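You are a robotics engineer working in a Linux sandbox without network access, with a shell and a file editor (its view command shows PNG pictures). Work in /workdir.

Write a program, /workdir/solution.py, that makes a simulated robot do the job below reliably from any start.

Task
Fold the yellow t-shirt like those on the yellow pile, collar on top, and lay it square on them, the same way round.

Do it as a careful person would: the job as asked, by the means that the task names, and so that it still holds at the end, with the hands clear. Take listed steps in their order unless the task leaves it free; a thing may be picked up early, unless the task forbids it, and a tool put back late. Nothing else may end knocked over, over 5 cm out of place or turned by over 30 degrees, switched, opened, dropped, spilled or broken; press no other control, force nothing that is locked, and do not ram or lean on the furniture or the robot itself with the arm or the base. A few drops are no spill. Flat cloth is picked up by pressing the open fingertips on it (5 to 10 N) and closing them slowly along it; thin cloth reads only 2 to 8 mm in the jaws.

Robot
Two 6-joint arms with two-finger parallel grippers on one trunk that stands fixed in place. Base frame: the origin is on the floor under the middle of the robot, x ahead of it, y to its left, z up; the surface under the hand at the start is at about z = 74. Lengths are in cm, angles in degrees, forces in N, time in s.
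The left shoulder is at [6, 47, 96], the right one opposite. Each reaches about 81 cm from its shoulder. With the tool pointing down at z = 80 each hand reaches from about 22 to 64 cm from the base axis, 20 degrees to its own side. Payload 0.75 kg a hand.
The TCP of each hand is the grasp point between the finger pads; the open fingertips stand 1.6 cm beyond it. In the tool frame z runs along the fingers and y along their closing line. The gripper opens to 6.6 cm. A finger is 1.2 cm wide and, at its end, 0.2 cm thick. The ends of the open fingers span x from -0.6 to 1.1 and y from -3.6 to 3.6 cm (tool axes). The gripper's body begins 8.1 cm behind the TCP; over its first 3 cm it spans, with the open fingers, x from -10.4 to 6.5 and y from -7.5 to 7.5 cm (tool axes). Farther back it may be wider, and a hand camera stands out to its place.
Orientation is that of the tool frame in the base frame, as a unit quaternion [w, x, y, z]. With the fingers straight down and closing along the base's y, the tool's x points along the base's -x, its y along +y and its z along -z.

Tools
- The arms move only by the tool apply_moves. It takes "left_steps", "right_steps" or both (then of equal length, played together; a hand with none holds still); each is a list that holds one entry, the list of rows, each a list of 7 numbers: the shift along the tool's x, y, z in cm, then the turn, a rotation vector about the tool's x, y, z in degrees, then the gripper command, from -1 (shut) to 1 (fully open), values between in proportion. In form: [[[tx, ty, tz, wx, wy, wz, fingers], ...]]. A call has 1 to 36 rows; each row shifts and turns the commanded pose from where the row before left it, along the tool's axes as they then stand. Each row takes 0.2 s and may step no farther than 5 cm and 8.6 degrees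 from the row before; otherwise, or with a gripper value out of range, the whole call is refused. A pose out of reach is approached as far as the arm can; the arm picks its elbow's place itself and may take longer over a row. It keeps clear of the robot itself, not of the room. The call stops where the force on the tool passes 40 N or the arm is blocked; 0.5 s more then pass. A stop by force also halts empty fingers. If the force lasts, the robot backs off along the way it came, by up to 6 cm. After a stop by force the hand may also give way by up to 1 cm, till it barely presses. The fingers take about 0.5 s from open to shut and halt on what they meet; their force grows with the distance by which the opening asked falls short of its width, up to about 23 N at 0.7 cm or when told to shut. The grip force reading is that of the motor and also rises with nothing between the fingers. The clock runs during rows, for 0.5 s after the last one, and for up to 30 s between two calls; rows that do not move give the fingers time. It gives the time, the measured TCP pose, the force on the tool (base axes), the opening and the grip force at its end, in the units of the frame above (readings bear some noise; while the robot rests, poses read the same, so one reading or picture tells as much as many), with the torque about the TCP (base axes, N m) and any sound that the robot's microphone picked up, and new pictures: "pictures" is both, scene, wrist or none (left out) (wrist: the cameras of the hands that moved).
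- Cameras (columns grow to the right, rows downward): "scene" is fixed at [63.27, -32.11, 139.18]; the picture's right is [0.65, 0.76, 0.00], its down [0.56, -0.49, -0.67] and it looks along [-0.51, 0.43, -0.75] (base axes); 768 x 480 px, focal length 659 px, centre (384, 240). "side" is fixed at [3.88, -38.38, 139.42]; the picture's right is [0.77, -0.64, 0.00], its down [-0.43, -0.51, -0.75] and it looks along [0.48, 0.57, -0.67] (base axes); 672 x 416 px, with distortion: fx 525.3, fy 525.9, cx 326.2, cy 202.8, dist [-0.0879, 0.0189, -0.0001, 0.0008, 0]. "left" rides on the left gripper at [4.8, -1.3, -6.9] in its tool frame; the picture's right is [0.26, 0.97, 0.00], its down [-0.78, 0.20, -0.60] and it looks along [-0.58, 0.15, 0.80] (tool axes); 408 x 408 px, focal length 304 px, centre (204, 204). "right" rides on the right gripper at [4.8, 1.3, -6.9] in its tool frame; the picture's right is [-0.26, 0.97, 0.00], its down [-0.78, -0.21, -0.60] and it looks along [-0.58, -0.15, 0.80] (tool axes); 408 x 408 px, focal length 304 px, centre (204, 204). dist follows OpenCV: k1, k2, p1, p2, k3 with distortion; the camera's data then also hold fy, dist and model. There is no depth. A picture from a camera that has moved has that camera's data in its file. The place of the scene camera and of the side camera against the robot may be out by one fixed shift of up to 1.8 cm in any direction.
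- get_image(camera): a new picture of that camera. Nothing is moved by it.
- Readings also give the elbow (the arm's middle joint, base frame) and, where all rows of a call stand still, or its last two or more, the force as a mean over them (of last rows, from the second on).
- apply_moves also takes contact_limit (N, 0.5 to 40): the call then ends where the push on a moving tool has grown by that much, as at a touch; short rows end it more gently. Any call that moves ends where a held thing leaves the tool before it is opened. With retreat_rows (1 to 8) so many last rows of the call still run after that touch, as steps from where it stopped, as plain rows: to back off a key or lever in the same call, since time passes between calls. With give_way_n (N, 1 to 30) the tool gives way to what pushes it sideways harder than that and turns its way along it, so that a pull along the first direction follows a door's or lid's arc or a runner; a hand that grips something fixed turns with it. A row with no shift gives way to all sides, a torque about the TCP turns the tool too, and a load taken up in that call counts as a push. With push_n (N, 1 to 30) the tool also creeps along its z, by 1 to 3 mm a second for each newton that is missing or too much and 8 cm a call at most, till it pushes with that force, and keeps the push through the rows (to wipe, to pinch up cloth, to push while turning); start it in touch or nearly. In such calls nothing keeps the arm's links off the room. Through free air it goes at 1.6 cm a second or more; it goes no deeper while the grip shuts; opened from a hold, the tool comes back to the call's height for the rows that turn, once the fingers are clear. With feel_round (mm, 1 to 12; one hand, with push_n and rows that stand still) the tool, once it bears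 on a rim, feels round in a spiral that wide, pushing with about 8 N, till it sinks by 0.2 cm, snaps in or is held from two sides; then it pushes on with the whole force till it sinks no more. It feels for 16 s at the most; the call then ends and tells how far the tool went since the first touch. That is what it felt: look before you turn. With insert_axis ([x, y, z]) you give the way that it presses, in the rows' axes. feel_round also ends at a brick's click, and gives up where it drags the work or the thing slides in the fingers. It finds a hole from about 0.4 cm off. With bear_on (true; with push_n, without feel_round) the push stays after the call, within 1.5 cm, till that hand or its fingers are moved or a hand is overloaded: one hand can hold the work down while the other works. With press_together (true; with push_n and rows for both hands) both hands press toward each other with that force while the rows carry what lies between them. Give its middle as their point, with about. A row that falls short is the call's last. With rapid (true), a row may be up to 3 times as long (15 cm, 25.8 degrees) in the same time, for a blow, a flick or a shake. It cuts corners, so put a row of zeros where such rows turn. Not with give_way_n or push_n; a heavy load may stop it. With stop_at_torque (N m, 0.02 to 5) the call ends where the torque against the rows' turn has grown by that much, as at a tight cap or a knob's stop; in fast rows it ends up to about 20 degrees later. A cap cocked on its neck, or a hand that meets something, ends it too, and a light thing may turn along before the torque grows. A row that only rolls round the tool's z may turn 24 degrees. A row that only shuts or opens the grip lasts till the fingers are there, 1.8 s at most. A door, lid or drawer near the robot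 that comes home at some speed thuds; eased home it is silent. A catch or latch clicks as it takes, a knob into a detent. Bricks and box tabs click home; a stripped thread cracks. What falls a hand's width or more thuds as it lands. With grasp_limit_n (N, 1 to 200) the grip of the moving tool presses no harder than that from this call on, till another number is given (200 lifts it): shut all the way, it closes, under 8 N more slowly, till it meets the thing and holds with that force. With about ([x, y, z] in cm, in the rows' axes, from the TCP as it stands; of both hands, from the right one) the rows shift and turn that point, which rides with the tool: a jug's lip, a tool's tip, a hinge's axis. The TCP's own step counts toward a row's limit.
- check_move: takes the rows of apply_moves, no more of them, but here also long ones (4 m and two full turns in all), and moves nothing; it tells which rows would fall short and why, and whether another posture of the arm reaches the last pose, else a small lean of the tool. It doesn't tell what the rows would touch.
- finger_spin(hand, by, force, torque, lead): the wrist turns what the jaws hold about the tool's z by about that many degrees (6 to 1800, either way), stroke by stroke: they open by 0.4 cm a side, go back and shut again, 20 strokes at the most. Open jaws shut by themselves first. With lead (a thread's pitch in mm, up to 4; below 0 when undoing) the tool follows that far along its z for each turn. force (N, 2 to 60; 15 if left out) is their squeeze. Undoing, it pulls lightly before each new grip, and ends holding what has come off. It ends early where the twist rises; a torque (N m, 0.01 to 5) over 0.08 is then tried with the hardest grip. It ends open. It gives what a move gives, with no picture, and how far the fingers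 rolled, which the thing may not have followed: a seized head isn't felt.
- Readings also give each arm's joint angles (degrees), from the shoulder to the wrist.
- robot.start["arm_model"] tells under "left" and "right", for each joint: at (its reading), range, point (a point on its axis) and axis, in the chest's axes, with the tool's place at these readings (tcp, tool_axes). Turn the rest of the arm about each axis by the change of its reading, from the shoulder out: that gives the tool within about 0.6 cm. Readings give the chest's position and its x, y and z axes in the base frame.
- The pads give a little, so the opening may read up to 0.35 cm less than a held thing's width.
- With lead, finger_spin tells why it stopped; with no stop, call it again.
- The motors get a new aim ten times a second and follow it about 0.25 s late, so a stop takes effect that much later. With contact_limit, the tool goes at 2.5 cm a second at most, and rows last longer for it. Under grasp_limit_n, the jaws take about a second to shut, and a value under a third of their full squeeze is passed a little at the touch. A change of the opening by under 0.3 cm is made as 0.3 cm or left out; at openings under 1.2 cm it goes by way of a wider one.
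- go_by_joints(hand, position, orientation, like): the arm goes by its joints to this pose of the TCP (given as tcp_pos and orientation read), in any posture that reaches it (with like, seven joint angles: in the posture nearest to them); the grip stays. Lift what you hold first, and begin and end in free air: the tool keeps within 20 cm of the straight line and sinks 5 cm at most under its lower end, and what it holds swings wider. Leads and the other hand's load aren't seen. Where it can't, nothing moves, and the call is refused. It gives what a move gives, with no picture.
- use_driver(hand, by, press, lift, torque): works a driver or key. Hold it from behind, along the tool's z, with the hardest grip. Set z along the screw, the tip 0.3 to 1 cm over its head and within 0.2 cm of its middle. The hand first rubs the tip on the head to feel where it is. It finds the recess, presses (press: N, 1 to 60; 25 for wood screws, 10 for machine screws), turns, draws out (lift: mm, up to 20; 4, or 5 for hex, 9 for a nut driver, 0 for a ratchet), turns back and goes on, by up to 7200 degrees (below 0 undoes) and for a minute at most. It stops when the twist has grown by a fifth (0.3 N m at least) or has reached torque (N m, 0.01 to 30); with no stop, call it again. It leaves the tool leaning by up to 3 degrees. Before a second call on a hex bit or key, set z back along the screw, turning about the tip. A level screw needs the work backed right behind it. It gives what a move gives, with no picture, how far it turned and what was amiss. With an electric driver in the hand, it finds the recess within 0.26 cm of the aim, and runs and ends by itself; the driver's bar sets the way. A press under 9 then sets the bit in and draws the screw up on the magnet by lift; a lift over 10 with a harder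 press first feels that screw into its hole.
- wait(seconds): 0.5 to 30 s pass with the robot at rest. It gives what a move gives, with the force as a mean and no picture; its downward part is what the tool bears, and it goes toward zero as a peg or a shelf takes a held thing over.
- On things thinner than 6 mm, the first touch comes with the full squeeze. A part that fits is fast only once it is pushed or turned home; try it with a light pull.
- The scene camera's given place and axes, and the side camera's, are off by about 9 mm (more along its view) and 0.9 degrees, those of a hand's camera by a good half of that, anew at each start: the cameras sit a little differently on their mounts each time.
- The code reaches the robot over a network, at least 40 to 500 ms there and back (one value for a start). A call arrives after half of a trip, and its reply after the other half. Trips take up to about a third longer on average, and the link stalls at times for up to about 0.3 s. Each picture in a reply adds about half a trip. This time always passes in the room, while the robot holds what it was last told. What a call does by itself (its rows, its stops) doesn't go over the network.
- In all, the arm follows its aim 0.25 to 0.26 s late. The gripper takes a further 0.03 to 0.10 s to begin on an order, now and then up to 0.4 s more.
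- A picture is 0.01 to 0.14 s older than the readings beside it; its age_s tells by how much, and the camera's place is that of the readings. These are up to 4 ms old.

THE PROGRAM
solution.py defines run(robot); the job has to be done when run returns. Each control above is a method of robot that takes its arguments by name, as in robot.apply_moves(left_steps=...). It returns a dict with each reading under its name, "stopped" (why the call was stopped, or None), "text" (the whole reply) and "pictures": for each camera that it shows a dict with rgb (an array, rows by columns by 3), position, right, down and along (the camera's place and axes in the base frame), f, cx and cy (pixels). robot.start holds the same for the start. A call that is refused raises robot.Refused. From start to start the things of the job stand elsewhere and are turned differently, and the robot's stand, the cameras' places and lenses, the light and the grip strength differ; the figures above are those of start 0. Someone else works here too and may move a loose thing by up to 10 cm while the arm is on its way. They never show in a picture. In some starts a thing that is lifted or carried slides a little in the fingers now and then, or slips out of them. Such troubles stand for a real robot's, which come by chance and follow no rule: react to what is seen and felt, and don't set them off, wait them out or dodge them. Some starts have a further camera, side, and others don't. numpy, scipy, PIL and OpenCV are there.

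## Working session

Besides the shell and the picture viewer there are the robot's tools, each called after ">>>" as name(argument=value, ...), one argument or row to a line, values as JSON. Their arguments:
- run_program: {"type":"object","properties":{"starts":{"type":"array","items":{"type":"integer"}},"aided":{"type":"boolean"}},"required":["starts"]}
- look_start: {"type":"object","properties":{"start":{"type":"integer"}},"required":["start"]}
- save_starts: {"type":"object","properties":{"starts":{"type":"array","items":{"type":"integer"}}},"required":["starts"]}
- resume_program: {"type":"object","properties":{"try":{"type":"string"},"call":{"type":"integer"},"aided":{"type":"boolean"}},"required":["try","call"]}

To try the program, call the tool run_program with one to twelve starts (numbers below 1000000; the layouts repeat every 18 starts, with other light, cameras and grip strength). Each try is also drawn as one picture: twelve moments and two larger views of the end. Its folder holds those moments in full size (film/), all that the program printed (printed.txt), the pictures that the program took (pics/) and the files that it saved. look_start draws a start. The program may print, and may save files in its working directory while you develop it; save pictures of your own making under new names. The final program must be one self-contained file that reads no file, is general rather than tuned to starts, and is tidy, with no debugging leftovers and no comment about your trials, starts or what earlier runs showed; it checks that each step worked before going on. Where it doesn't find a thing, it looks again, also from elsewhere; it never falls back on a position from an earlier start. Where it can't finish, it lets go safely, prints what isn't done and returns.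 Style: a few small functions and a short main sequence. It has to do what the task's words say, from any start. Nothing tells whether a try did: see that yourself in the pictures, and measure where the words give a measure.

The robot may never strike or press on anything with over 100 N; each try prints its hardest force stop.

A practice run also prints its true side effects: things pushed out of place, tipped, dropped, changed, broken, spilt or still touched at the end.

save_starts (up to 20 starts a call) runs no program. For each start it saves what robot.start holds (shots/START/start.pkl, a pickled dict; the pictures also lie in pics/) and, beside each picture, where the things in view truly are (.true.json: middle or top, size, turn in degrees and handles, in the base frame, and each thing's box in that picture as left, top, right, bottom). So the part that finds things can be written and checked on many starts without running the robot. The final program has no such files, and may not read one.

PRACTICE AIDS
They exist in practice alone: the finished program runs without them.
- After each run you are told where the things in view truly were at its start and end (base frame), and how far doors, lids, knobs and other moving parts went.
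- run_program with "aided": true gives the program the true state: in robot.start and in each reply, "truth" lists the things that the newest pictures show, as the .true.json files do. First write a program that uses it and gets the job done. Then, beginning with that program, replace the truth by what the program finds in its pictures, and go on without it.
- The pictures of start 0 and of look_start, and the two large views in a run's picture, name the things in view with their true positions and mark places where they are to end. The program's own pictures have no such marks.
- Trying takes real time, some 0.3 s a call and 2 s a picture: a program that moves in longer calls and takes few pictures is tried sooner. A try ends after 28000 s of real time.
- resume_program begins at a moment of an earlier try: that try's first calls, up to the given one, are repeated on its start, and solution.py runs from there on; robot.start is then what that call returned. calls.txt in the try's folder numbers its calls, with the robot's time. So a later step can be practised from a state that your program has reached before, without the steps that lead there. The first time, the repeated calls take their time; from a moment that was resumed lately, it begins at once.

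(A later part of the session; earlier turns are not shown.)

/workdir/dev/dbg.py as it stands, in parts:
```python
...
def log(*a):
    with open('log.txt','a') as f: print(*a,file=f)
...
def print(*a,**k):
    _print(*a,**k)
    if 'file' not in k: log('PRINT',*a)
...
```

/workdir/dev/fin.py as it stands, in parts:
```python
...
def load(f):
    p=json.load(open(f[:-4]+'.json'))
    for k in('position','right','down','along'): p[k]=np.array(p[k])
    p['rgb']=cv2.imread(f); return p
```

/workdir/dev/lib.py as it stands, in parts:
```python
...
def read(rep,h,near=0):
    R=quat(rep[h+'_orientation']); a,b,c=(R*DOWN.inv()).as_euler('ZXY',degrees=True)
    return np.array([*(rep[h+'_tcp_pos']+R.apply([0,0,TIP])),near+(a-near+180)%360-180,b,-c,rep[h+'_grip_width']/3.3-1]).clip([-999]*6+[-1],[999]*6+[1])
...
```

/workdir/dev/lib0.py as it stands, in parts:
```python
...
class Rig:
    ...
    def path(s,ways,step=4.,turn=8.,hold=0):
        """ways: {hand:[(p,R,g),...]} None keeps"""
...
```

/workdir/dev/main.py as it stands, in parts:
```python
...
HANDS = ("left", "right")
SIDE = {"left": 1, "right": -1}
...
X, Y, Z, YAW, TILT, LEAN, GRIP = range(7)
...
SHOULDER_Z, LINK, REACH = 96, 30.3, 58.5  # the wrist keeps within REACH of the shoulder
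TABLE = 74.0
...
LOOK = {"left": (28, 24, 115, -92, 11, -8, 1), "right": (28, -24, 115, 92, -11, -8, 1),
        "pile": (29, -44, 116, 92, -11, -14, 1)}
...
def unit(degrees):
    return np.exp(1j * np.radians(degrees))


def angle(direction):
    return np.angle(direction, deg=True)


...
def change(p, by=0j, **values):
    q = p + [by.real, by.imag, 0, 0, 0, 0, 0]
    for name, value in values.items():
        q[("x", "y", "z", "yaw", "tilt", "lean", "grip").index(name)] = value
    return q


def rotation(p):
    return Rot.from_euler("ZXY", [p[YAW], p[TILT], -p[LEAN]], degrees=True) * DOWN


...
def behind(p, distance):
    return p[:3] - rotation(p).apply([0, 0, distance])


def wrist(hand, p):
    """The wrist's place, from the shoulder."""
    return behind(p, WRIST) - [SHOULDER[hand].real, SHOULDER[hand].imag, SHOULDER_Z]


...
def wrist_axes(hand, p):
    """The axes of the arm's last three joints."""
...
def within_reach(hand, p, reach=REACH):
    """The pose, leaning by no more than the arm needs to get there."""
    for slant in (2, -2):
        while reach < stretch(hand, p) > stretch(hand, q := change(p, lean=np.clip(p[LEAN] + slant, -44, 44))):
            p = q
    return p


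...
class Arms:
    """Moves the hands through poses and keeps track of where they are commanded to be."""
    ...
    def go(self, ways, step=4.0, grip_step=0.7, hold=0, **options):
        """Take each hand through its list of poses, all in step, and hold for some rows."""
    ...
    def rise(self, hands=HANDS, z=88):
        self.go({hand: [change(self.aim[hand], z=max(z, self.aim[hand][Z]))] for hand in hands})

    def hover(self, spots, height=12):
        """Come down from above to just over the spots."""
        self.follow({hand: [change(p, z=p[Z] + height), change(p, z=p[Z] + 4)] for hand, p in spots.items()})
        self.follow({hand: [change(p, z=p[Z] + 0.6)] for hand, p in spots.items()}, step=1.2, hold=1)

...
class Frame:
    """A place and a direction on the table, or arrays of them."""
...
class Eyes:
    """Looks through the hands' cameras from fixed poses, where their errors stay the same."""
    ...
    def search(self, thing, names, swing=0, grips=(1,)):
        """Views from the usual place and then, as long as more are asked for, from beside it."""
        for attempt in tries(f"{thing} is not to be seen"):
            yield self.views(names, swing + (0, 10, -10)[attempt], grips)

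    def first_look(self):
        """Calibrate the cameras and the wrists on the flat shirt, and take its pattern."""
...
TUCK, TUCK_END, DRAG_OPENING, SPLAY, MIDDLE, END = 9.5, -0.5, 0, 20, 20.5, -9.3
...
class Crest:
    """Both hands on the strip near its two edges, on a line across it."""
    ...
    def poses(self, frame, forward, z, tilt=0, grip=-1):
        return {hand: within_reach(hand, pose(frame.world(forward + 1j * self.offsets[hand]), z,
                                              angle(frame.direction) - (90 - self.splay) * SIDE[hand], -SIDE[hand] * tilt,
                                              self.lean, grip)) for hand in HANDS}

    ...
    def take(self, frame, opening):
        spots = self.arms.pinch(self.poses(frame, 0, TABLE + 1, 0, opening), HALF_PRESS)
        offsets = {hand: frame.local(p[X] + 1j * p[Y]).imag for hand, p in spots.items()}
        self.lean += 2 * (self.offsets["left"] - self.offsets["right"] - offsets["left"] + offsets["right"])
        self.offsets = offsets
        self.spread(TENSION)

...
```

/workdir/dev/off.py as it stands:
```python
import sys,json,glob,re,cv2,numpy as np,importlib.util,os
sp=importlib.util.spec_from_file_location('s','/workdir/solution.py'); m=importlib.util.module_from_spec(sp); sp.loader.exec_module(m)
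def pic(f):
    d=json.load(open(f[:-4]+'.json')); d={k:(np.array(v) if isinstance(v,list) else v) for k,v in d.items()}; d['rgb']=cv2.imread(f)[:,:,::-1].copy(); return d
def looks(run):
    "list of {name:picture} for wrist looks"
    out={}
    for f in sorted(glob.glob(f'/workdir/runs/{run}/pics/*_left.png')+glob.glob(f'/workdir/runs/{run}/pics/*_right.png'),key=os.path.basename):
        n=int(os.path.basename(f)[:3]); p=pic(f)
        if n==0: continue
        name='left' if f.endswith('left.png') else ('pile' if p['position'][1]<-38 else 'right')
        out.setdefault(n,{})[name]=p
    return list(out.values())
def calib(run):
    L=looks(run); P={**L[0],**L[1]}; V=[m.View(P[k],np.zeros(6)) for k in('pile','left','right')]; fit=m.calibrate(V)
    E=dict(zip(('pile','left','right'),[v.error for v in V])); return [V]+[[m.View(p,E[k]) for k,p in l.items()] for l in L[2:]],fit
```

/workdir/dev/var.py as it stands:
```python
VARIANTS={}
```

View /tmp/a.png

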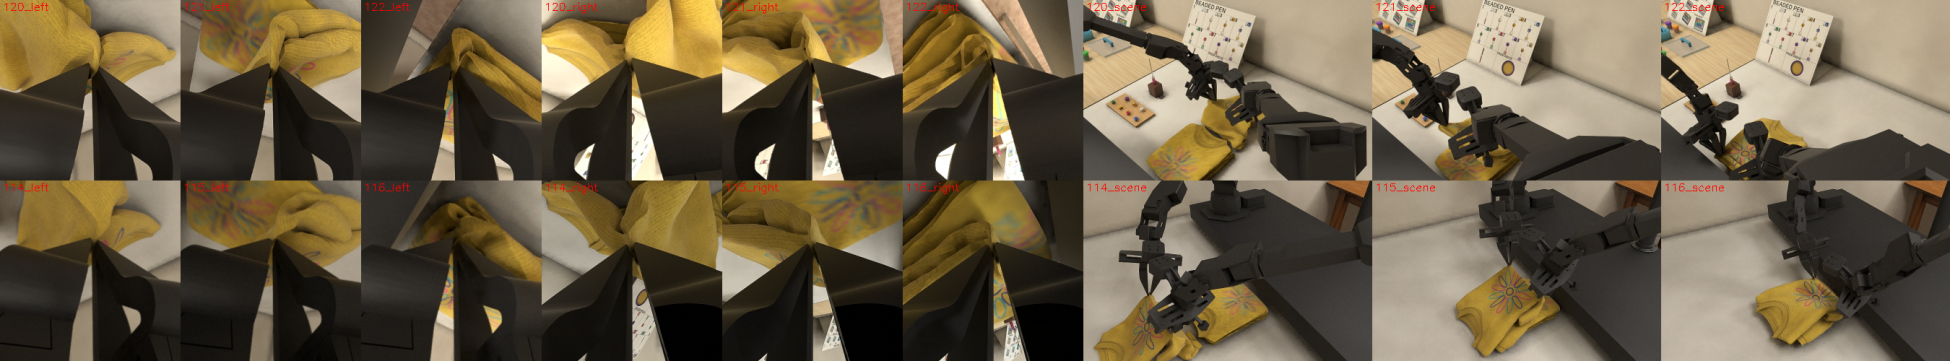

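```bash
cd /workdir; cat > /tmp/cal.py <<'E'
import sys,re,glob,numpy as np,pickle,os; sys.path.insert(0,'/workdir/dev'); os.chdir('/tmp')
from off import m
np.set_printoptions(precision=2,suppress=True,linewidth=160)
D={}
for f in sorted(glob.glob('/workdir/runs/02[456]_start*/log.txt')):
    l=[l for l in open(f) if l.startswith('CALIB')][-1]; D[f.split('/')[3]]=np.array([x.split() for x in re.findall(r'\[([^\]]*)\]',l)],float)
E=np.array(list(D.values()))
def axes(h,p):
    w=m.wrist(h,p); S=np.array([6,47*m.SIDE[h],96.]); A=m.wrist_axes(h,p)
    below=np.cross(w,np.cross(w,[0,0,1])); el=w/2-below/np.linalg.norm(below)*np.sqrt(max(0,30.3**2-w@w/4))
    s=np.cross([0,0,1],w); s/=np.linalg.norm(s)
    return np.array([[0,0,1],s,s,*A]),np.array([S,S,S+el,S+w,S+w,S+w])
def J(h,p,at):
    A,P=axes(h,p); return np.r_[np.radians(np.cross(A,at-P)).T,A.T]
if __name__=='__main__':
  for i,(n,h) in enumerate((('pile','right'),('left','left'),('right','right'))):
    p=np.array(m.LOOK[n],float); cam=m.behind(p,1.6)+m.rotation(p).apply([4.8,-1.3*m.SIDE[h],-6.9]); e=E[:,i]
    tip=e[:,:3]+np.cross(np.radians(e[:,3:]),p[:3]-cam); wr=e[:,:3]+np.cross(np.radians(e[:,3:]),m.behind(p,21.6)-cam)
    print(n,'cam mean',e.mean(0),'sd',e.std(0),'\n  tip',tip.mean(0),tip.std(0),'wrist',wr.mean(0),wr.std(0))
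    d=np.linalg.solve(J(h,p,cam),e.T).T; print('  joints',d.mean(0),d.std(0)); 
    if i==1: print(np.corrcoef(d.T))
E
python3 /tmp/cal.py
```

```text
pile cam mean [-0.01  0.11  0.04  0.39  0.13  0.66] sd [0.12 0.16 0.3  2.02 1.52 1.73] 
  tip [-0.06  0.21  0.05] [0.35 0.41 0.33] wrist [-0.07  0.02  0.09] [0.36 0.43 0.41]
  joints [ 0.13 -0.04 -0.16  0.47  0.06 -0.39] [1.22 0.57 0.96 2.36 1.23 1.62]
left cam mean [ 0.01 -0.22  0.26  0.01 -0.06 -0.6 ] sd [0.08 0.29 0.51 1.82 1.46 1.81] 
  tip [-0.02 -0.25  0.26] [0.25 0.4  0.52] wrist [-0.07 -0.21  0.26] [0.42 0.52 0.49]
  joints [-0.32  0.44 -0.99  0.09  0.44  0.43] [0.98 0.77 1.41 2.05 1.55 1.42]
[[ 1.   -0.42  0.36 -0.88 -0.24 -0.41]
 [-0.42  1.   -0.73  0.48  0.82 -0.09]
 [ 0.36 -0.73  1.   -0.31 -0.75 -0.15]
 [-0.88  0.48 -0.31  1.    0.4   0.07]
 [-0.24  0.82 -0.75  0.4   1.    0.01]
 [-0.41 -0.09 -0.15  0.07  0.01  1.  ]]
right cam mean [-0.    0.12 -0.01  0.16  0.41  0.65] sd [0.16 0.21 0.31 1.58 2.05 1.69] 
  tip [-0.1   0.18 -0.02] [0.33 0.39 0.33] wrist [0.01 0.08 0.01] [0.54 0.36 0.41]
  joints [ 0.06  0.15 -0.19  0.45  0.03 -0.47] [1.01 0.59 0.99 2.3  1.28 1.54]
```

```bash
cd /workdir; cat > /tmp/reg.py <<'E'
from cal import *
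R=[];names=[]
for run,e in D.items():
    L=open(f'/workdir/runs/{run}/log.txt').read().split('\n')
    mv=[(i,l) for i,l in enumerate(L) if not l.startswith('LOOK') and re.search(r't=\d+ [lr] \[',l)]
    def P(l):
        g=re.search(r't=\d+ ([lr]) \[([^\]]*)\] off \[([^\]]*)\].* w ([\d.]+)',l); p=np.array(g[2].split(),float); p[:6]+=np.array(g[3].split(),float); return np.r_[p,float(g[4])]
    dr=[(i,l) for i,l in mv if 'lay_on_pile/drag_onto t' in l]; i0=dr[0][0]
    pin={h:P([l for i,l in mv if i<i0 and f' {h[0]} [' in l][-1]) for h in m.HANDS}
    seq={h:[P(l) for i,l in dr if f' {h[0]} [' in l] for h in m.HANDS}
    if len(seq['left'])!=3: continue
    Pl=[l for l in L[:i0] if l.startswith('PILE')][-1].split(); po,pd=complex(Pl[2]),m.unit(float(Pl[3]))
    S=[l for l in L[:i0] if l.startswith('STRIP')][-1].split(); so,sd=complex(S[1]),m.unit(float(S[2]))
    def truth(l): return next((e for e in eval(l[l.index('['):]) if e[0]=='neck'),None)
    n0=[truth(l) for l in L[:i0] if l.startswith('LOOK') and truth(l)][-1]; n1=[truth(l) for l in L[i0:] if l.startswith('LOOK') and truth(l)][0]
    c=lambda p:complex(*p[:2]); g=lambda p:(c(p)-po)/pd; k=lambda p:(c(p)-so)/sd
    d={}
    for i,h in((1,'left'),(2,'right')):
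        p=np.array(m.LOOK[h],float); cam=m.behind(p,1.6)+m.rotation(p).apply([4.8,-1.3*m.SIDE[h],-6.9]); d[h]=np.linalg.solve(J(h,p,cam),e[i])
    err=lambda h,p:(J(h,p[:7],p[:3])@d[h])[:3]
    ep={h:err(h,pin[h]) for h in m.HANDS}; er={h:err(h,seq[h][2]) for h in m.HANDS}; em={h:err(h,seq[h][1]) for h in m.HANDS}
    l,r='left','right'
    R.append(dict(y=g(n1[1]).imag, neck0=k(n0[1]).imag, skew_pin_read=(k(pin[l])-k(pin[r])).real, skew_rel_read=(g(seq[l][2])-g(seq[r][2])).real, mid_pin=(k(pin[l])+k(pin[r])).imag/2, mid_rel=(g(seq[l][2])+g(seq[r][2])).imag/2,
      dz_read=seq[l][1][2]-seq[r][1][2], dz_pin=pin[l][2]-pin[r][2], skew_pin_model=(ep[l]-ep[r])[0], skew_rel_model=(er[l]-er[r])[0], dz_model=(em[l]-em[r])[2], lat_pin_model=(ep[l]+ep[r])[1]/2, lat_rel_model=(er[l]+er[r])[1]/2,
      ang=m.angle(sd/pd), lat=((so-20.5*sd-po)/pd).imag, dw=seq[l][2][7]-seq[r][2][7])); names.append(run)
K=list(R[0]); A=np.array([[r[k] for k in K] for r in R]); pickle.dump((K,A,names),open('/tmp/reg.pkl','wb'))
for j,k in enumerate(K): print(f'{k:16s} mean {A[:,j].mean():5.2f} sd {A[:,j].std():4.2f} corr {np.corrcoef(A[:,0],A[:,j])[0,1]:5.2f}  corr(y-neck0) {np.corrcoef(A[:,0]-A[:,1],A[:,j])[0,1]:5.2f}')
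print(len(A))
E
cd /tmp; python3 reg.py
```

```text
y                mean  0.38 sd 1.78 corr  1.00  corr(y-neck0)  0.82
neck0            mean  0.58 sd 1.04 corr  0.66  corr(y-neck0)  0.11
skew_pin_read    mean -0.55 sd 0.80 corr  0.51  corr(y-neck0)  0.47
skew_rel_read    mean  0.08 sd 0.29 corr -0.29  corr(y-neck0) -0.20
mid_pin          mean  0.45 sd 0.46 corr -0.01  corr(y-neck0) -0.09
mid_rel          mean  0.41 sd 0.37 corr  0.14  corr(y-neck0)  0.21
dz_read          mean  0.24 sd 0.47 corr  0.08  corr(y-neck0)  0.06
dz_pin           mean  0.07 sd 0.42 corr  0.21  corr(y-neck0)  0.11
skew_pin_model   mean -0.01 sd 0.82 corr  0.16  corr(y-neck0)  0.15
skew_rel_model   mean -0.06 sd 0.79 corr  0.14  corr(y-neck0)  0.14
dz_model         mean  0.14 sd 0.87 corr  0.31  corr(y-neck0)  0.12
lat_pin_model    mean -0.14 sd 0.39 corr -0.18  corr(y-neck0)  0.02
lat_rel_model    mean -0.20 sd 0.50 corr -0.26  corr(y-neck0) -0.19
ang              mean -2.65 sd 2.13 corr -0.08  corr(y-neck0)  0.10
lat              mean -0.41 sd 0.93 corr  0.13  corr(y-neck0)  0.23
dw               mean -0.05 sd 0.12 corr  0.47  corr(y-neck0)  0.59
36
```

```bash
cd /tmp; cat > reg2.py <<'E'
import pickle,numpy as np
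np.set_printoptions(precision=2,suppress=True,linewidth=160)
K,A,names=pickle.load(open('/tmp/reg.pkl','rb')); y=A[:,0]
def fit(ks):
    X=np.c_[np.ones(len(y)),A[:,[K.index(k) for k in ks]]]; b=np.linalg.lstsq(X,y,rcond=None)[0]; r=y-X@b; H=np.diag(X@np.linalg.pinv(X)); loo=r/(1-H)
    se=np.sqrt(np.diag(np.linalg.inv(X.T@X))*r.var()*len(y)/(len(y)-X.shape[1])); return b,se,r.std(),loo.std()
ks=[]
for _ in range(7):
    k=min((k for k in K[1:] if k not in ks),key=lambda k:fit(ks+[k])[3]); ks.append(k); print(k,*fit(ks))
for n,a in zip(names,A): print(n[1:3],n[9:],a[[0,1,2,3,K.index('dw')]])
E
python3 reg2.py | sed 's/  */ /g'
```

```text
neck0 [-0.28 1.14] [0.26 0.22] 1.3318184582362174 1.4027743672638955
dw [0.06 1.1 6.33] [0.23 0.18 1.5 ] 1.0723930215015485 1.1811305070112013
skew_pin_read [0.48 0.96 5.8 0.67] [0.25 0.17 1.35 0.22] 0.9426115654319039 1.0639590902887803
mid_pin [0.29 0.78 5.51 1.25 1.32] [0.24 0.17 1.24 0.3 0.5 ] 0.8519390165957287 0.9941562402523756
dz_pin [0.39 0.73 6.13 1.2 1.08 0.79] [0.23 0.16 1.21 0.28 0.49 0.38] 0.7949602314100812 0.9815493724346401
lat_rel_model [0.41 0.73 6.24 1.24 1.15 0.77 0.16] [0.24 0.16 1.25 0.3 0.52 0.38 0.33] 0.7916639397606158 1.002776603688394
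ang [0.52 0.76 5.98 1.31 1.32 0.74 0.18 0.07] [0.27 0.17 1.29 0.31 0.56 0.39 0.33 0.08] 0.782146812297386 1.0249853004391545
24 0 [-2.32 -0.41 -0.93 0.16 0. ]
24 1 [-0.12 0.5 -0.9 0.07 -0.12]
24 11 [ 2.16 1.91 0.3 0.04 -0.03]
24 12 [-0.82 -0.7 -0.2 0.44 0. ]
24 13 [ 1.51 -0.71 0.05 0.28 0.04]
24 14 [ 1.74 0.48 -0.99 0.18 -0.23]
24 15 [ 1.66 0.87 2.3 -0.45 -0.08]
24 16 [ 0.45 0.58 -1.46 0.3 -0.05]
24 17 [ 1.48 1.92 -0.81 -0.05 0.02]
24 2 [-0.81 0.07 -1.64 0.48 -0.01]
24 3 [-1.1 1.02 -1.41 0.96 -0.17]
24 4 [ 2.32 1.01 -0.46 0.16 0. ]
25 18 [-0.87 0.8 -1.2 0.06 0. ]
25 19 [ 0.91 0.36 -1.49 0.53 0.06]
25 22 [-2.95 -2.3 -0.9 0.17 -0.15]
25 23 [-3.09 -2.1 -0.98 -0.08 -0.12]
25 24 [ 0.11 0.7 -1.2 0.09 0. ]
25 25 [-0.88 0.8 -1.1 0.27 -0.14]
25 26 [ 1.4 1.43 -1.01 0.15 0.06]
25 27 [ 0.4 0.8 -0.7 -0.59 -0.09]
25 28 [ 4.05 2.51 1.35 -0.2 0.04]
25 29 [ 0.86 1.5 -0.5 -0.08 -0.36]
25 33 [ 1.39 1.42 -0.7 0.16 0.15]
25 35 [ 0.17 0.44 0.15 -0.16 0.07]
26 36 [ 0.1 -1.39 -0.98 0.23 0.16]
26 37 [ 3.47 1.29 0.04 -0.04 0.08]
26 40 [ 0.43 1.02 -0.13 -0.27 -0.14]
26 41 [ 2.12 0.52 0.2 -0.05 -0.03]
26 42 [ 1.75 1.04 -1.01 0.17 0.03]
26 43 [-4.13 -0.11 -1.55 0.14 -0.35]
26 45 [ 0.65 0.39 0.46 -0.43 -0.04]
26 46 [ 0.41 1.11 -0.76 0.2 -0.03]
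26 47 [ 2.08 0.69 -0.32 -0.13 0.17]
26 49 [ 0.05 0.91 -0.78 0.14 -0.19]
26 51 [-2.34 0.2 -0.4 0.18 -0.23]
26 53 [ 1.37 2.19 0. -0.3 -0.14]
```

```bash
cd /tmp; python3 - <<'E'
s=open('/tmp/reg.py').read()
s=s.replace("dw=seq[l][2][7]-seq[r][2][7]))","dw=seq[l][2][7]-seq[r][2][7], dw1=seq[l][0][7]-seq[r][0][7], dw0=pin[l][7]-pin[r][7], hem0=(k(n0[3][0])+k(n0[3][1])).imag/2, fl=k(pin[l]).real+20.5, fr=k(pin[r]).real+20.5)); Y.append([(g(n1[3][0])+g(n1[3][1])).imag/2, max(g(p).imag for p in n1[5]), min(g(p).imag for p in n1[5]), g(n1[1]).real, np.mean([g(p).imag for p in n1[5] if g(p).real<0]),seq[l][2][7],seq[r][2][7],pin[l][7],pin[r][7]])")
s=s.replace("R=[];","R=[];Y=[];").replace("(K,A,names)","(K,A,names,np.array(Y))").replace("for j,k in enumerate(K): print","for j,k in enumerate(K[:0]): print")
open('/tmp/reg.py','w').write(s)
E
python3 reg.py; cat > reg2.py <<'E'
import pickle,numpy as np
np.set_printoptions(precision=2,suppress=True,linewidth=160)
K,A,names,Y=pickle.load(open('/tmp/reg.pkl','rb'))
def fit(y,ks):
    X=np.c_[np.ones(len(y)),A[:,[K.index(k) for k in ks]]]; b=np.linalg.lstsq(X,y,rcond=None)[0]; r=y-X@b; H=np.diag(X@np.linalg.pinv(X)); loo=r/(1-H)
    return b,round(r.std(),2),round(loo.std(),2)
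for n,y in zip(('neck','hem','left','right','neckx','crease'),(A[:,0],*Y.T)):
    ks=[]; print(n,y.mean().round(2),y.std().round(2))
    for _ in range(4): ks.append(min((k for k in K[1:] if k not in ks and 'model' not in k),key=lambda k:fit(y,ks+[k])[2]))
    print('   ',ks,*fit(y,ks)); ks=['neck0','skew_pin_read','dw1','mid_pin']; print('   ',*fit(y,ks))
print(A[:,-2:].mean(0),A[:,-2:].std(0),np.corrcoef(Y[:,0],A[:,0])[0,1])
print(np.sort(Y[:,5]),np.sort(Y[:,6]),np.sort(Y[:,7]),np.sort(Y[:,8]),sep='\n')
E
python3 reg2.py | sed 's/  */ /g'
```

```text
36
neck 0.38 1.78
 ['neck0', 'dw1', 'skew_pin_read', 'mid_pin'] [0.42 0.7 4.89 1.23 1.3 ] 0.83 0.96
 [0.42 0.7 1.23 4.89 1.3 ] 0.83 0.96
hem 0.78 2.29
 ['mid_rel', 'hem0', 'dz_pin', 'lat'] [0.03 2.4 1.23 1.53 0.51] 1.45 1.69
 [0.45 0.34 0.63 2.23 1.42] 2.13 2.58
left 10.68 1.66
 ['mid_rel', 'dw1', 'dz_pin', 'fl'] [10. 1.55 4.57 1.33 0.61] 1.2 1.43
 [10.62 0.02 0.98 3.69 1.91] 1.36 1.6
right -9.39 1.59
 ['dw1', 'neck0', 'mid_rel', 'dz_pin'] [-10.06 5. 0.53 1.6 1.08] 0.89 1.05
 [-9.52 0.34 0.95 4.53 1.75] 1.06 1.25
neckx 10.44 0.65
 ['neck0', 'skew_rel_read', 'lat', 'ang'] [10.19 0.02 0.67 0.41 -0.13] 0.6 0.68
 [10.4 0.09 -0.22 -0.16 -0.32] 0.64 0.74
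crease 0.43 0.96
 ['mid_rel', 'neck0', 'dw', 'dw0'] [-0.39 1.63 0.38 3.06 -0.95] 0.56 0.65
 [0.35 0.13 0.52 2.47 1.05] 0.74 0.9
[0.49 1.03] [0.61 0.47] 0.35711991324028564
[0.1 0.2 0.2 0.21 0.21 0.21 0.23 0.24 0.25 0.25 0.26 0.26 0.27 0.27 0.28 0.28 0.29 0.29 0.29 0.3 0.3 0.3 0.3 0.3 0.31 0.31 0.32 0.32 0.32 0.32 0.33
 0.37 0.37 0.38 0.43 0.47]
[0.2 0.2 0.2 0.2 0.2 0.21 0.22 0.25 0.27 0.29 0.29 0.3 0.3 0.3 0.3 0.31 0.31 0.31 0.32 0.32 0.33 0.33 0.35 0.35 0.37 0.39 0.4 0.41 0.42 0.44 0.44
 0.45 0.46 0.51 0.6 0.61]
[0.24 0.24 0.25 0.25 0.26 0.27 0.27 0.27 0.28 0.28 0.29 0.29 0.29 0.3 0.31 0.31 0.33 0.33 0.35 0.35 0.38 0.4 0.45 0.46 0.54 0.57 0.58 0.58 0.58 0.59 0.61
 0.65 0.65 0.67 0.68 0.7 ]
[0.26 0.29 0.31 0.32 0.34 0.34 0.34 0.35 0.35 0.36 0.36 0.37 0.41 0.41 0.42 0.45 0.45 0.45 0.51 0.55 0.58 0.59 0.6 0.6 0.61 0.65 0.65 0.65 0.65 0.65 0.67
 0.68 0.68 0.69 0.7 0.72]
```

```bash
cd /tmp; cat > reg3.py <<'E'
exec(open('reg2.py').read().split('for n,y')[0])
bias=np.array([0 if n.startswith('026') else .5 for n in names]); ok=np.array([n not in('025_start22','025_start23','026_start45') for n in names])
mid=(Y[:,1]+Y[:,2])/2-bias; neck=A[:,0]-bias; cre=Y[:,4]-bias
for r in('024','025','026'):
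    s=np.array([n.startswith(r) for n in names])&ok; print(r,'mid',mid[s].mean().round(2),'neck',neck[s].mean().round(2),'crease',cre[s].mean().round(2),'width',(Y[s,1]-Y[s,2]).mean().round(1),A[s].mean(0)[[K.index(k) for k in('skew_pin_read','dw1','mid_pin','mid_rel')]])
A=A[ok]
for n,y in(('mid',mid[ok]),('neck',neck[ok]),('crease',cre[ok])):
    print(n,y.std().round(2))
    for ks in(['skew_pin_read','dw1'],['skew_pin_read','dw1','mid_pin'],['skew_pin_read','dw1','mid_pin','neck0'],['fl','fr','dw1','mid_pin'],['skew_pin_read','dw1','mid_pin','dz_pin'],['skew_pin_read','dw0','mid_pin'],['skew_pin_read','dw1','mid_pin','lat','ang']): print('  ',ks,*fit(y,ks))
print(np.corrcoef(A[:,K.index('skew_pin_read')],A[:,K.index('mid_pin')])[0,1])
E
python3 reg3.py | sed 's/  */ /g'; grep -h 'drag_onto/take/pinch/\(shut\|hover\)' /workdir/runs/026_start{37,51,41}/log.txt | cut -c1-170 | sed 's/  */ /g; s/drag_onto.take.//' | head -0; for s in 37 51 41 45; do sed -n '/lay_on_pile/,/lay_on_pile.drag_onto/p' /workdir/runs/026_start$s/log.txt | grep -E 'shut_on|hover' | tail -6| cut -c1-170 | sed 's/  */ /g; s/take.pinch.//'; echo; done
```

```text
024 mid 0.56 neck 0.01 crease 0.32 width 19.5 [-0.51 -0.06 0.44 0.72]
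025 mid 0.75 neck 0.25 crease 0.36 width 20.7 [-0.64 -0.04 0.52 0.53]
026 mid 0.23 neck 0.48 crease -0.11 width 19.9 [-0.52 -0.08 0.49 -0. ]
mid 1.27
 ['skew_pin_read', 'dw1'] [1.08 0.52 4.52] 0.96 1.08
 ['skew_pin_read', 'dw1', 'mid_pin'] [0.67 1.03 4.15 1.4 ] 0.84 0.97
 ['skew_pin_read', 'dw1', 'mid_pin', 'neck0'] [0.48 0.81 4.38 1.06 0.32] 0.81 0.98
 ['fl', 'fr', 'dw1', 'mid_pin'] [-0.02 1.39 -0.56 4.64 1.53] 0.79 1.01
 ['skew_pin_read', 'dw1', 'mid_pin', 'dz_pin'] [0.72 0.94 4.94 1.08 1.02] 0.74 0.92
 ['skew_pin_read', 'dw0', 'mid_pin'] [0.61 1.28 1.71 1.51] 0.98 1.16
 ['skew_pin_read', 'dw1', 'mid_pin', 'lat', 'ang'] [ 0.29 0.99 3.45 1.74 0.53 -0.13] 0.8 1.0
neck 1.66
 ['skew_pin_read', 'dw1'] [1.08 0.97 4.75] 1.22 1.4
 ['skew_pin_read', 'dw1', 'mid_pin'] [0.43 1.76 4.17 2.18] 1.0 1.18
 ['skew_pin_read', 'dw1', 'mid_pin', 'neck0'] [0.06 1.32 4.64 1.51 0.64] 0.9 1.08
 ['fl', 'fr', 'dw1', 'mid_pin'] [ 0.64 1.65 -1.91 4.01 2.14] 1.0 1.26
 ['skew_pin_read', 'dw1', 'mid_pin', 'dz_pin'] [0.47 1.67 4.89 1.89 0.93] 0.93 1.16
 ['skew_pin_read', 'dw0', 'mid_pin'] [0.45 2.03 2.42 2.24] 1.07 1.31
 ['skew_pin_read', 'dw1', 'mid_pin', 'lat', 'ang'] [ 0.14 1.72 3.67 2.41 0.39 -0.11] 0.98 1.27
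crease 0.82
 ['skew_pin_read', 'dw1'] [0.53 0.28 2.82] 0.65 0.74
 ['skew_pin_read', 'dw1', 'mid_pin'] [0.26 0.61 2.59 0.89] 0.58 0.68
 ['skew_pin_read', 'dw1', 'mid_pin', 'neck0'] [0.08 0.39 2.82 0.56 0.32] 0.54 0.66
 ['fl', 'fr', 'dw1', 'mid_pin'] [-0.04 0.76 -0.4 2.8 0.95] 0.57 0.71
 ['skew_pin_read', 'dw1', 'mid_pin', 'dz_pin'] [0.28 0.56 2.96 0.74 0.48] 0.55 0.67
 ['skew_pin_read', 'dw0', 'mid_pin'] [0.21 0.75 0.93 0.97] 0.67 0.77
 ['skew_pin_read', 'dw1', 'mid_pin', 'lat', 'ang'] [ 0.04 0.59 2.15 1.11 0.32 -0.07] 0.56 0.69
-0.6697770508122292
 99 slide/push_pile/hover t=258 l [ 26.8 12.2 78.6 -83. -0.9 17.4 1. ] off [-0.5 0.1 -0.7 -0.7 -0.5 -1. ] F [ 0.8 -0.6 0.6] w 6.57 
100 slide/push_pile/hover t=259 l [ 26.8 12.2 75.2 -82.9 -0.8 17.3 1. ] off [-0.5 0.2 -0.6 -0.6 -0.6 -0.9] F [ 0.1 -0.4 1.8] w 6.57 
108 slide/push_pile/hover t=279 r [ 32.5 -0.7 78.6 -45.7 0.4 12.2 1. ] off [-0.1 -0.4 -1.3 0.1 -1.3 0.8] F [0.8 1.2 2.1] w 6.6 
109 slide/push_pile/hover t=281 r [ 32.5 -0.7 75.2 -45.7 0.4 12.2 1. ] off [-0.2 -0.5 -1. 0.1 -1. 0.9] F [-1.1 -2. 9.8] w 6.52 
117 slide/push_pile/hover t=306 r [ 48.7 -17.9 78.6 -87.8 0.2 12. 1. ] off [ 0.9 -0.6 1.4 -0.7 1. -0.7] F [ 0.9 -0.1 0.9] w 6.6 
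118 slide/push_pile/hover t=308 r [ 48.7 -17.9 75.2 -87.8 0.2 12. 1. ] off [ 0.9 -0.6 1.2 -0.5 1.2 -0.7] F [0.3 0.3 0.8] w 6.6 

135 slide/push_pile/hover t=377 r [ 39. -14.7 78.6 -74.4 -2. 13.1 1. ] off [ 0.4 -0.2 1.1 0.1 0.5 -0.4] F [1. 0.7 0.8] w 6.59 
136 slide/push_pile/hover t=379 r [ 39. -14.7 75.2 -74.5 -2. 13.2 1. ] off [ 0.5 -0.2 1.1 -0.1 0.6 -0.5] F [-0.1 -0.2 1.9] w 6.59 
144 slide/push_pile/hover t=401 r [ 33.6 -54.4 78.6 69.2 2.1 5.1 1. ] off [ 0.3 -0.8 0.6 -0.7 -0.8 0.4] F [-0.5 -0.2 1.1] w 6.59 
145 slide/push_pile/hover t=402 r [ 33.6 -54.4 75.2 69.1 2. 5. 1. ] off [ 0.3 -0.7 0.5 -0.7 -0.8 0.5] F [ 0.6 -1.3 1.9] w 6.59 
152 slide/push_pile/hover t=419 r [ 29.8 -26.7 78.6 -28.4 -1.4 14.6 1. ] off [ 0.4 0.4 0.2 -0.4 -0.1 0.4] F [0.7 0.2 2. ] w 6.59 
153 slide/push_pile/hover t=421 r [ 29.8 -26.7 75.2 -28.5 -1.4 14.9 1. ] off [ 0.4 0.4 -0. 0.2 -0.2 0.2] F [-0.6 0. 2. ] w 6.59 

113 slide/push_pile/hover t=298 l [ 28.6 12.7 78.6 -80.3 -0.3 17.7 1. ] off [-0.2 0.6 -0.5 -0.4 -0. -1.6] F [0.8 0.2 2.1] w 6.61 
114 slide/push_pile/hover t=300 l [ 28.6 12.7 75.2 -80.2 -0.3 17.6 1. ] off [-0.2 0.6 -0.9 -0.3 -0.3 -1.5] F [-0.2 -0.7 2.4] w 6.61 
122 slide/push_pile/hover t=320 r [ 34.2 -2.1 78.6 -63.5 -2.5 13.2 1. ] off [-0.5 -0.2 -1.3 0.8 -1.1 0.7] F [0.4 0.8 1.3] w 6.55 
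123 slide/push_pile/hover t=322 r [ 34.2 -2.1 75.2 -63.6 -2.4 13.2 1. ] off [-0.6 -0.2 -0.7 -0.3 -0.7 0.9] F [-3.8 -4.7 13.2] w 6.41 
131 slide/push_pile/hover t=349 r [ 49. -23.7 78.6 -97.7 -2.4 13.5 1. ] off [ 0.5 -0.5 1.1 -0.5 0.7 -1.1] F [1. 1.7 1.3] w 6.55 
132 slide/push_pile/hover t=350 r [ 49. -23.7 75.2 -97.8 -2.3 13.5 1. ] off [ 0.4 -0.6 1.1 -0.5 0.2 -0.6] F [-2.3 -2. 1.9] w 6.55 

115 slide/push_pile/hover t=309 r [ 32. -3.9 78.6 -62.2 2. 14.7 1. ] off [-0.3 0.1 -0.7 0.2 -0.9 0.8] F [0.9 1.7 0.6] w 6.59 
116 slide/push_pile/hover t=310 r [ 32. -3.9 75.2 -62. 2. 14.6 1. ] off [-0.4 -0.1 -0.8 0.1 -1. 0.9] F [0.2 0.5 1.4] w 6.59 
124 slide/push_pile/hover t=334 r [ 43.6 -18.3 78.6 -79.8 1.9 14.7 1. ] off [ 0.4 -0.3 1. -0.2 0.8 -0.6] F [ 1. -0.5 0.9] w 6.59 
125 slide/push_pile/hover t=335 r [ 43.6 -18.3 75.2 -79.6 1.8 14.6 1. ] off [ 0.4 -0.3 1. -0.1 0.9 -0.5] F [ 0. -0.1 1.6] w 6.59 
132 slide/push_pile/hover t=355 r [ 31.4 -54.1 78.6 69.2 -0.5 2.4 1. ] off [ 0.3 -0.3 0.7 -0.4 -0.7 0.8] F [ 1.3 -0.9 0.1] w 6.59 
133 slide/push_pile/hover t=357 r [ 31.4 -54.1 75.2 69.4 -0.5 2.7 1. ] off [ 0.4 -0.2 0.6 -0.1 -0.8 1. ] F [0.6 0.2 2.4] w 6.59 
```

```bash
cd /workdir; cat > dev/take.py <<'E'
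# take.py run starts: the calls of the last crest pinch
import sys,re
for s in sys.argv[2].split(','):
    L=open(f'/workdir/runs/{sys.argv[1]}_start{s}/log.txt').read().split('\n'); i=[k for k,l in enumerate(L) if l.startswith('STRIP')][-1]; print(s,L[i])
    for l in L[i+1:]:
        if 'lay_on_pile/drag_onto t' in l: break
        m=re.search(r'^ *(\d+) \S*?(\w+) t=\d+ ([lr]) \[([^\]]*)\] off \[([^\]]*)\] F \[([^\]]*)\] w ([\d.]+)',l)
        if m and float(m[4].split()[2])<76.5: print(' ',m[1],m[2][:4],m[3],' '.join(m[4].split()[:6]),'|',' '.join(m[5].split()),'| F',' '.join(m[6].split()),m[7])
E
python3 dev/take.py 026 36,37,41,51
```

```text
36 STRIP 77.4+3.4j 5.9 L 32.0 w 15.6
  100 hove l 56.4 7.7 75.6 -65.8 3.8 26.9 | -0.9 -0.1 -0.8 -0.1 -0.4 -0.6 | F -2.9 1.9 6. 3.29
  100 hove r 57.7 -5.1 75.6 75.8 -2.2 44.1 | -0.5 0.4 -0.3 0.1 0.7 -0.1 | F -6. -3.3 3.4 3.3
  101 shut l 56.4 7.7 75.6 -65.8 3.8 26.9 | -0.7 -0.3 -0.9 -0. -0.4 -0.3 | F -5.7 3.8 9.6 3.29
  101 shut r 57.7 -5.1 75.6 75.8 -2.2 44.1 | 0.4 1.4 -0.4 -0.6 0.4 0.8 | F -6.3 -4.3 8.6 3.3
  102 shut l 55.7 7.4 74.7 -65.8 3.4 26.6 | 0.3 -0.4 -0.1 0. 0.3 0.4 | F -4.2 2.9 11. 0.22
  102 shut r 58.1 -3.7 75.2 75.3 -1.8 44.8 | 0.6 0.8 -0. -0.2 -0.7 0.6 | F -5.9 -4.6 12.6 0.31
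  105 hove l 56.4 7.1 75.6 -65.8 3.8 28.9 | -0.3 0.1 -0.9 -0.4 -0.2 -1. | F 0.4 0.1 2.9 4.34
  106 shut l 56.4 7.1 75.6 -65.8 3.8 28.9 | 0.2 -0.2 -1.1 0.3 -0. -0.2 | F -6. 3.6 12.1 4.26
  107 shut l 56.6 6.8 74.5 -65.4 3.8 28.7 | 0.2 -0.8 -0. -0.3 0.3 0.7 | F -1.3 0.1 12.8 0.46
37 STRIP 78.2+0.2j 0.8 L 30.8 w 15.3
  85 hove l 57.6 6.3 75.6 -68.2 -1.2 38.3 | -0.6 -0.3 -0.4 -0.6 -0.5 -0.6 | F -4.2 3.6 8.6 3.29
  85 hove r 57.8 -6.5 75.6 72.5 -2.8 38.1 | -0.4 0.5 0. 0.5 0.4 -0.1 | F -2.7 -1.6 1.1 3.3
  86 shut l 57.6 6.3 75.6 -68.2 -1.2 38.3 | -0.3 -0.4 -0.4 -0.7 -0.3 -0.3 | F -5.2 3.4 9.8 3.28
  86 shut r 57.8 -6.5 75.6 72.5 -2.8 38.1 | 0.7 1.5 -0.5 -0.1 -0.2 0.8 | F -6.8 -4.3 8.1 3.3
  87 shut l 57.3 5.9 75.2 -68.9 -1.4 38. | 0.4 -0.2 -0. 0.5 0.1 0.6 | F -4.3 2.4 11.9 0.31
  87 shut r 58.5 -5. 75.1 72.3 -2.9 38.9 | 0.6 0.7 -0. -0.2 -0.3 0.9 | F -5.1 -4.4 11.7 0.22
  90 hove r 57.8 -5.9 75.6 72.3 -2.8 40. | -0.7 0.2 -0.7 0.2 1. -0.7 | F -5.2 -3.3 8.9 4.33
  91 shut r 57.8 -5.9 75.6 72.3 -2.8 40. | -0.2 0.6 -0.7 -0.4 0.8 -0.1 | F -5.4 -4. 12.1 4.35
  92 shut r 57.6 -5.3 74.9 72. -2. 39.9 | 0.2 0.8 0. 0.6 -0.3 0.3 | F -5.7 -4.3 15. 0.72
41 STRIP 78.3-0.6j -2.7 L 31.6 w 16.5
  99 hove l 58.2 7.3 75.6 -69.6 -1.3 39.6 | -0.2 0.1 -0.6 -0.1 -0.3 -0.8 | F -5.7 1.9 6.5 3.28
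  99 hove r 57.5 -6.4 75.6 67.9 2.4 39.1 | -0.4 0.4 -0.1 0.3 0.2 -0.5 | F -3.7 -2.4 1.4 3.31
  100 shut l 58.2 7.3 75.6 -69.6 -1.3 39.6 | 0.2 -0.2 -0.7 0.3 -0.1 -0.4 | F -4.9 3.8 9. 3.28
  100 shut r 57.5 -6.4 75.6 67.9 2.4 39.1 | 0.7 1.4 -0.6 -0.2 -0.5 0.6 | F -5.9 -4.1 8.5 3.28
  101 shut l 58.4 7.1 74.9 -69.3 -1.5 39.2 | 0.2 -0.6 -0. -0.2 0.2 0.5 | F -5.5 3.1 12.5 0.2
  101 shut r 58.2 -5. 75. 67.7 1.9 39.7 | 0.6 0.7 -0. -0.4 -0.1 1. | F -4. -3.9 10.5 0.17
  104 hove l 58.1 6.7 75.6 -69.6 -1.4 41.6 | -0.3 0.1 -0.6 0. -0.4 -0.4 | F -3.9 2.9 8.8 4.26
  104 hove r 57.5 -5.8 75.6 68. 2.4 41.2 | -0.8 0.4 -0.6 1. 0.2 -0.8 | F -6. -4.1 8.9 4.29
  105 shut l 58.1 6.7 75.6 -69.6 -1.4 41.6 | 0.3 -0.3 -0.6 0.3 -0.3 0.2 | F -6.1 4.1 12.6 4.26
  105 shut r 57.5 -5.8 75.6 68. 2.4 41.2 | -0.2 0.8 -0.6 0.9 -0.2 -0.2 | F -5.6 -4.1 11.8 4.29
  106 shut l 58.4 6.4 75. -69.4 -1.7 41.7 | 0.2 -0.7 -0. -0.5 0.4 0.5 | F -5.1 2.9 14.1 0.58
  106 shut r 57.4 -5.1 75. 68.9 2.2 41.1 | 0.5 0.3 -0. -0.8 0.3 0.4 | F -4.2 -4.9 13.9 0.7
51 STRIP 78.0+0.6j 0.0 L 32.0 w 15.3
  103 hove l 57.5 7. 75.6 -69.4 -0.6 34.3 | -0.3 -0.1 -0.7 0.1 -0.4 -0.9 | F -4.4 3.1 4.7 3.29
  103 hove r 57.5 -5.8 75.6 69.8 3.1 44.5 | -0.4 0.5 -0.1 0.3 0.6 -0.1 | F -2.6 -2.6 2.9 3.33
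  104 shut l 57.5 7. 75.6 -69.4 -0.6 34.3 | 0.2 -0.5 -0.7 0.2 -0.2 -0.2 | F -4.3 4.1 9.6 3.31
  104 shut r 57.5 -5.8 75.6 69.8 3.1 44.5 | 0.6 1.3 -0.3 0.2 0.1 0.8 | F -5. -3.9 8.7 3.31
  105 shut l 57.7 6.5 74.9 -69.2 -0.8 34.1 | -0. -0.7 0. -0.3 0.2 0.6 | F -0.2 0. 3.1 0.72
  105 shut r 58.1 -4.4 75.3 70. 3.2 45.3 | 0.5 0.6 0. -0.6 -0. 0.9 | F 0.6 0.4 2.8 0.59
  106 shut l 57.7 5.9 74.9 -69.4 -0.6 34.7 | 1.5 -1.6 0. 0.5 1.3 1.9 | F -4.6 3.9 10.6 0.21
  106 shut r 58.6 -3.9 75.4 69.4 3.2 46.2 | 1.9 2.2 -0.1 -0.8 -1.1 1.7 | F -5.8 -4.8 11.2 0.21
  109 hove l 57.5 6.4 75.6 -69.4 -0.5 36.3 | -0.6 -0.2 -0.8 -0.2 -0.9 -0.8 | F -1.3 -0.1 4.6 4.28
  109 hove r 57.5 -5.2 75.6 69.9 3.1 46.6 | -0.8 0.7 -0.2 1.3 0.2 -0.6 | F -4.8 -2.5 11.4 4.29
  110 shut l 57.5 6.4 75.6 -69.4 -0.5 36.3 | -0.1 -0.6 -0.8 0.4 -0.6 -0.1 | F -4.3 3.8 12.9 4.29
  110 shut r 57.5 -5.2 75.6 69.9 3.1 46.6 | -0.3 1. -0.2 1. -0.3 -0.2 | F -5. -3.8 12.9 4.29
  111 shut l 57.4 5.8 74.8 -69. -1.2 36.2 | 0.2 -0.8 0. -0.4 0.3 0.7 | F -3.8 3.8 14.7 0.25
  111 shut r 57.2 -4.2 75.4 70.8 2.9 46.5 | 0.8 0.4 -0. -1.3 0.3 0.8 | F -0.9 -2.1 14.8 0.67
```

```bash
cd /workdir; cat > dev/p27.py <<'E'

def run(robot):
    arms = Arms(robot); eyes = Eyes(arms); eyes.first_look()
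    for name, x in (('axis', 58), ('plain', 55), ('axis', 50)):
        crest = Crest(arms, 16.5, SPLAY); line = Frame(x + 0j, 1)
        spots = crest.poses(line, 0, TABLE + 0.3, 0, 0)
        spots = {h: within_reach(h, p, REACH - 2) for h, p in spots.items()}
        lean = max(p[LEAN] for p in spots.values()); spots = {h: change(p, lean=lean) for h, p in spots.items()}
        opt = dict(insert_axis=rotation(spots['left']).inv().apply([0, 0, -1]).tolist()) if name == 'axis' else {}
        log('TEST', name, x, lean, opt)
        try:
            arms.hover(spots)
            arms.go({h: [arms.aim[h]] for h in HANDS}, hold=5, push_n=9, **opt); log(arms.reply['text'][:500])
            arms.go({h: [arms.aim[h]] * 2 + [change(arms.aim[h], grip=-1)] for h in HANDS}, grip_step=0.2, hold=1, push_n=9, **opt)
        except Trouble as t: log('TROUBLE', t)
        arms.go({h: [change(arms.aim[h], z=76, grip=-1), change(arms.aim[h], z=76, grip=0)] for h in HANDS}); arms.rise()
E
cat dev/main.py dev/dbg.py dev/var.py dev/p27.py > solution.py
```

```text
(no output)
```

>>> run_program(
  starts=[1],
  aided=true,
)

```text
start 1: the program ran to its end; ended at 66 s after 22 calls; force stops 0; side effects: none; picture: runs/027_start1/film.png
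truly, at the start (base frame, cm): yellow t-shirt middle [41.7, 2.0, 74.2], its own corners (two of the hem, then the upper outer ends) [[65.7, -13.5, 74.2], [63.9, 19.8, 74.2], [28.9, 26.6, 74.3], [31.5, -23.8, 74.3]], the middle of its top edge [21.4, 0.9, 74.2], 100% lying open; letter cube middle [26.1, 37.8, 75.6], turned -86.0 degrees; round bead middle [30.5, 40.2, 75.7], turned -74.0 degrees; folded yellow t-shirt middle [42.4, -41.2, 77.1], turned -121.0 degrees; beadable pen middle [40.8, 45.0, 83.0], turned -90.0 degrees; folded yellow t-shirt middle [41.7, -41.4, 75.0], turned -124.0 degrees; letter cube middle [26.1, 42.6, 75.6], turned -90.0 degrees; end ball middle [30.5, 45.0, 75.7], turned -90.0 degrees; pin board middle [28.3, 45.0, 74.7], turned -90.0 degrees; letter cube middle [26.1, 47.4, 75.6], turned -94.0 degrees; round bead middle [30.5, 49.8, 75.7], turned -82.0 degrees; letter cube middle [26.1, 52.2, 75.6], turned -98.0 degrees
truly, at the end (base frame, cm): yellow t-shirt middle [45.2, 1.6, 74.4], its own corners (two of the hem, then the upper outer ends) [[66.1, -13.4, 74.4], [65.6, 18.1, 74.2], [32.6, 25.6, 74.2], [37.6, -24.1, 74.3]], the middle of its top edge [26.4, -0.1, 74.2], 95% lying open; folded yellow t-shirt middle [42.4, -41.2, 77.1], turned -121.0 degrees; folded yellow t-shirt middle [41.7, -41.4, 75.0], turned -124.0 degrees; beadable pen middle [40.8, 45.0, 83.0], turned -90.0 degrees; round bead middle [30.5, 40.2, 75.7], turned -74.0 degrees; letter cube middle [26.1, 37.8, 75.6], turned -86.0 degrees; leaflet middle [74.2, 41.5, 87.3], turned -90.0 degrees; end ball middle [30.5, 45.0, 75.7], turned -90.0 degrees; letter cube middle [26.1, 42.6, 75.6], turned -90.0 degrees; pin board middle [28.3, 45.0, 74.7], turned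 -90.0 degrees
```

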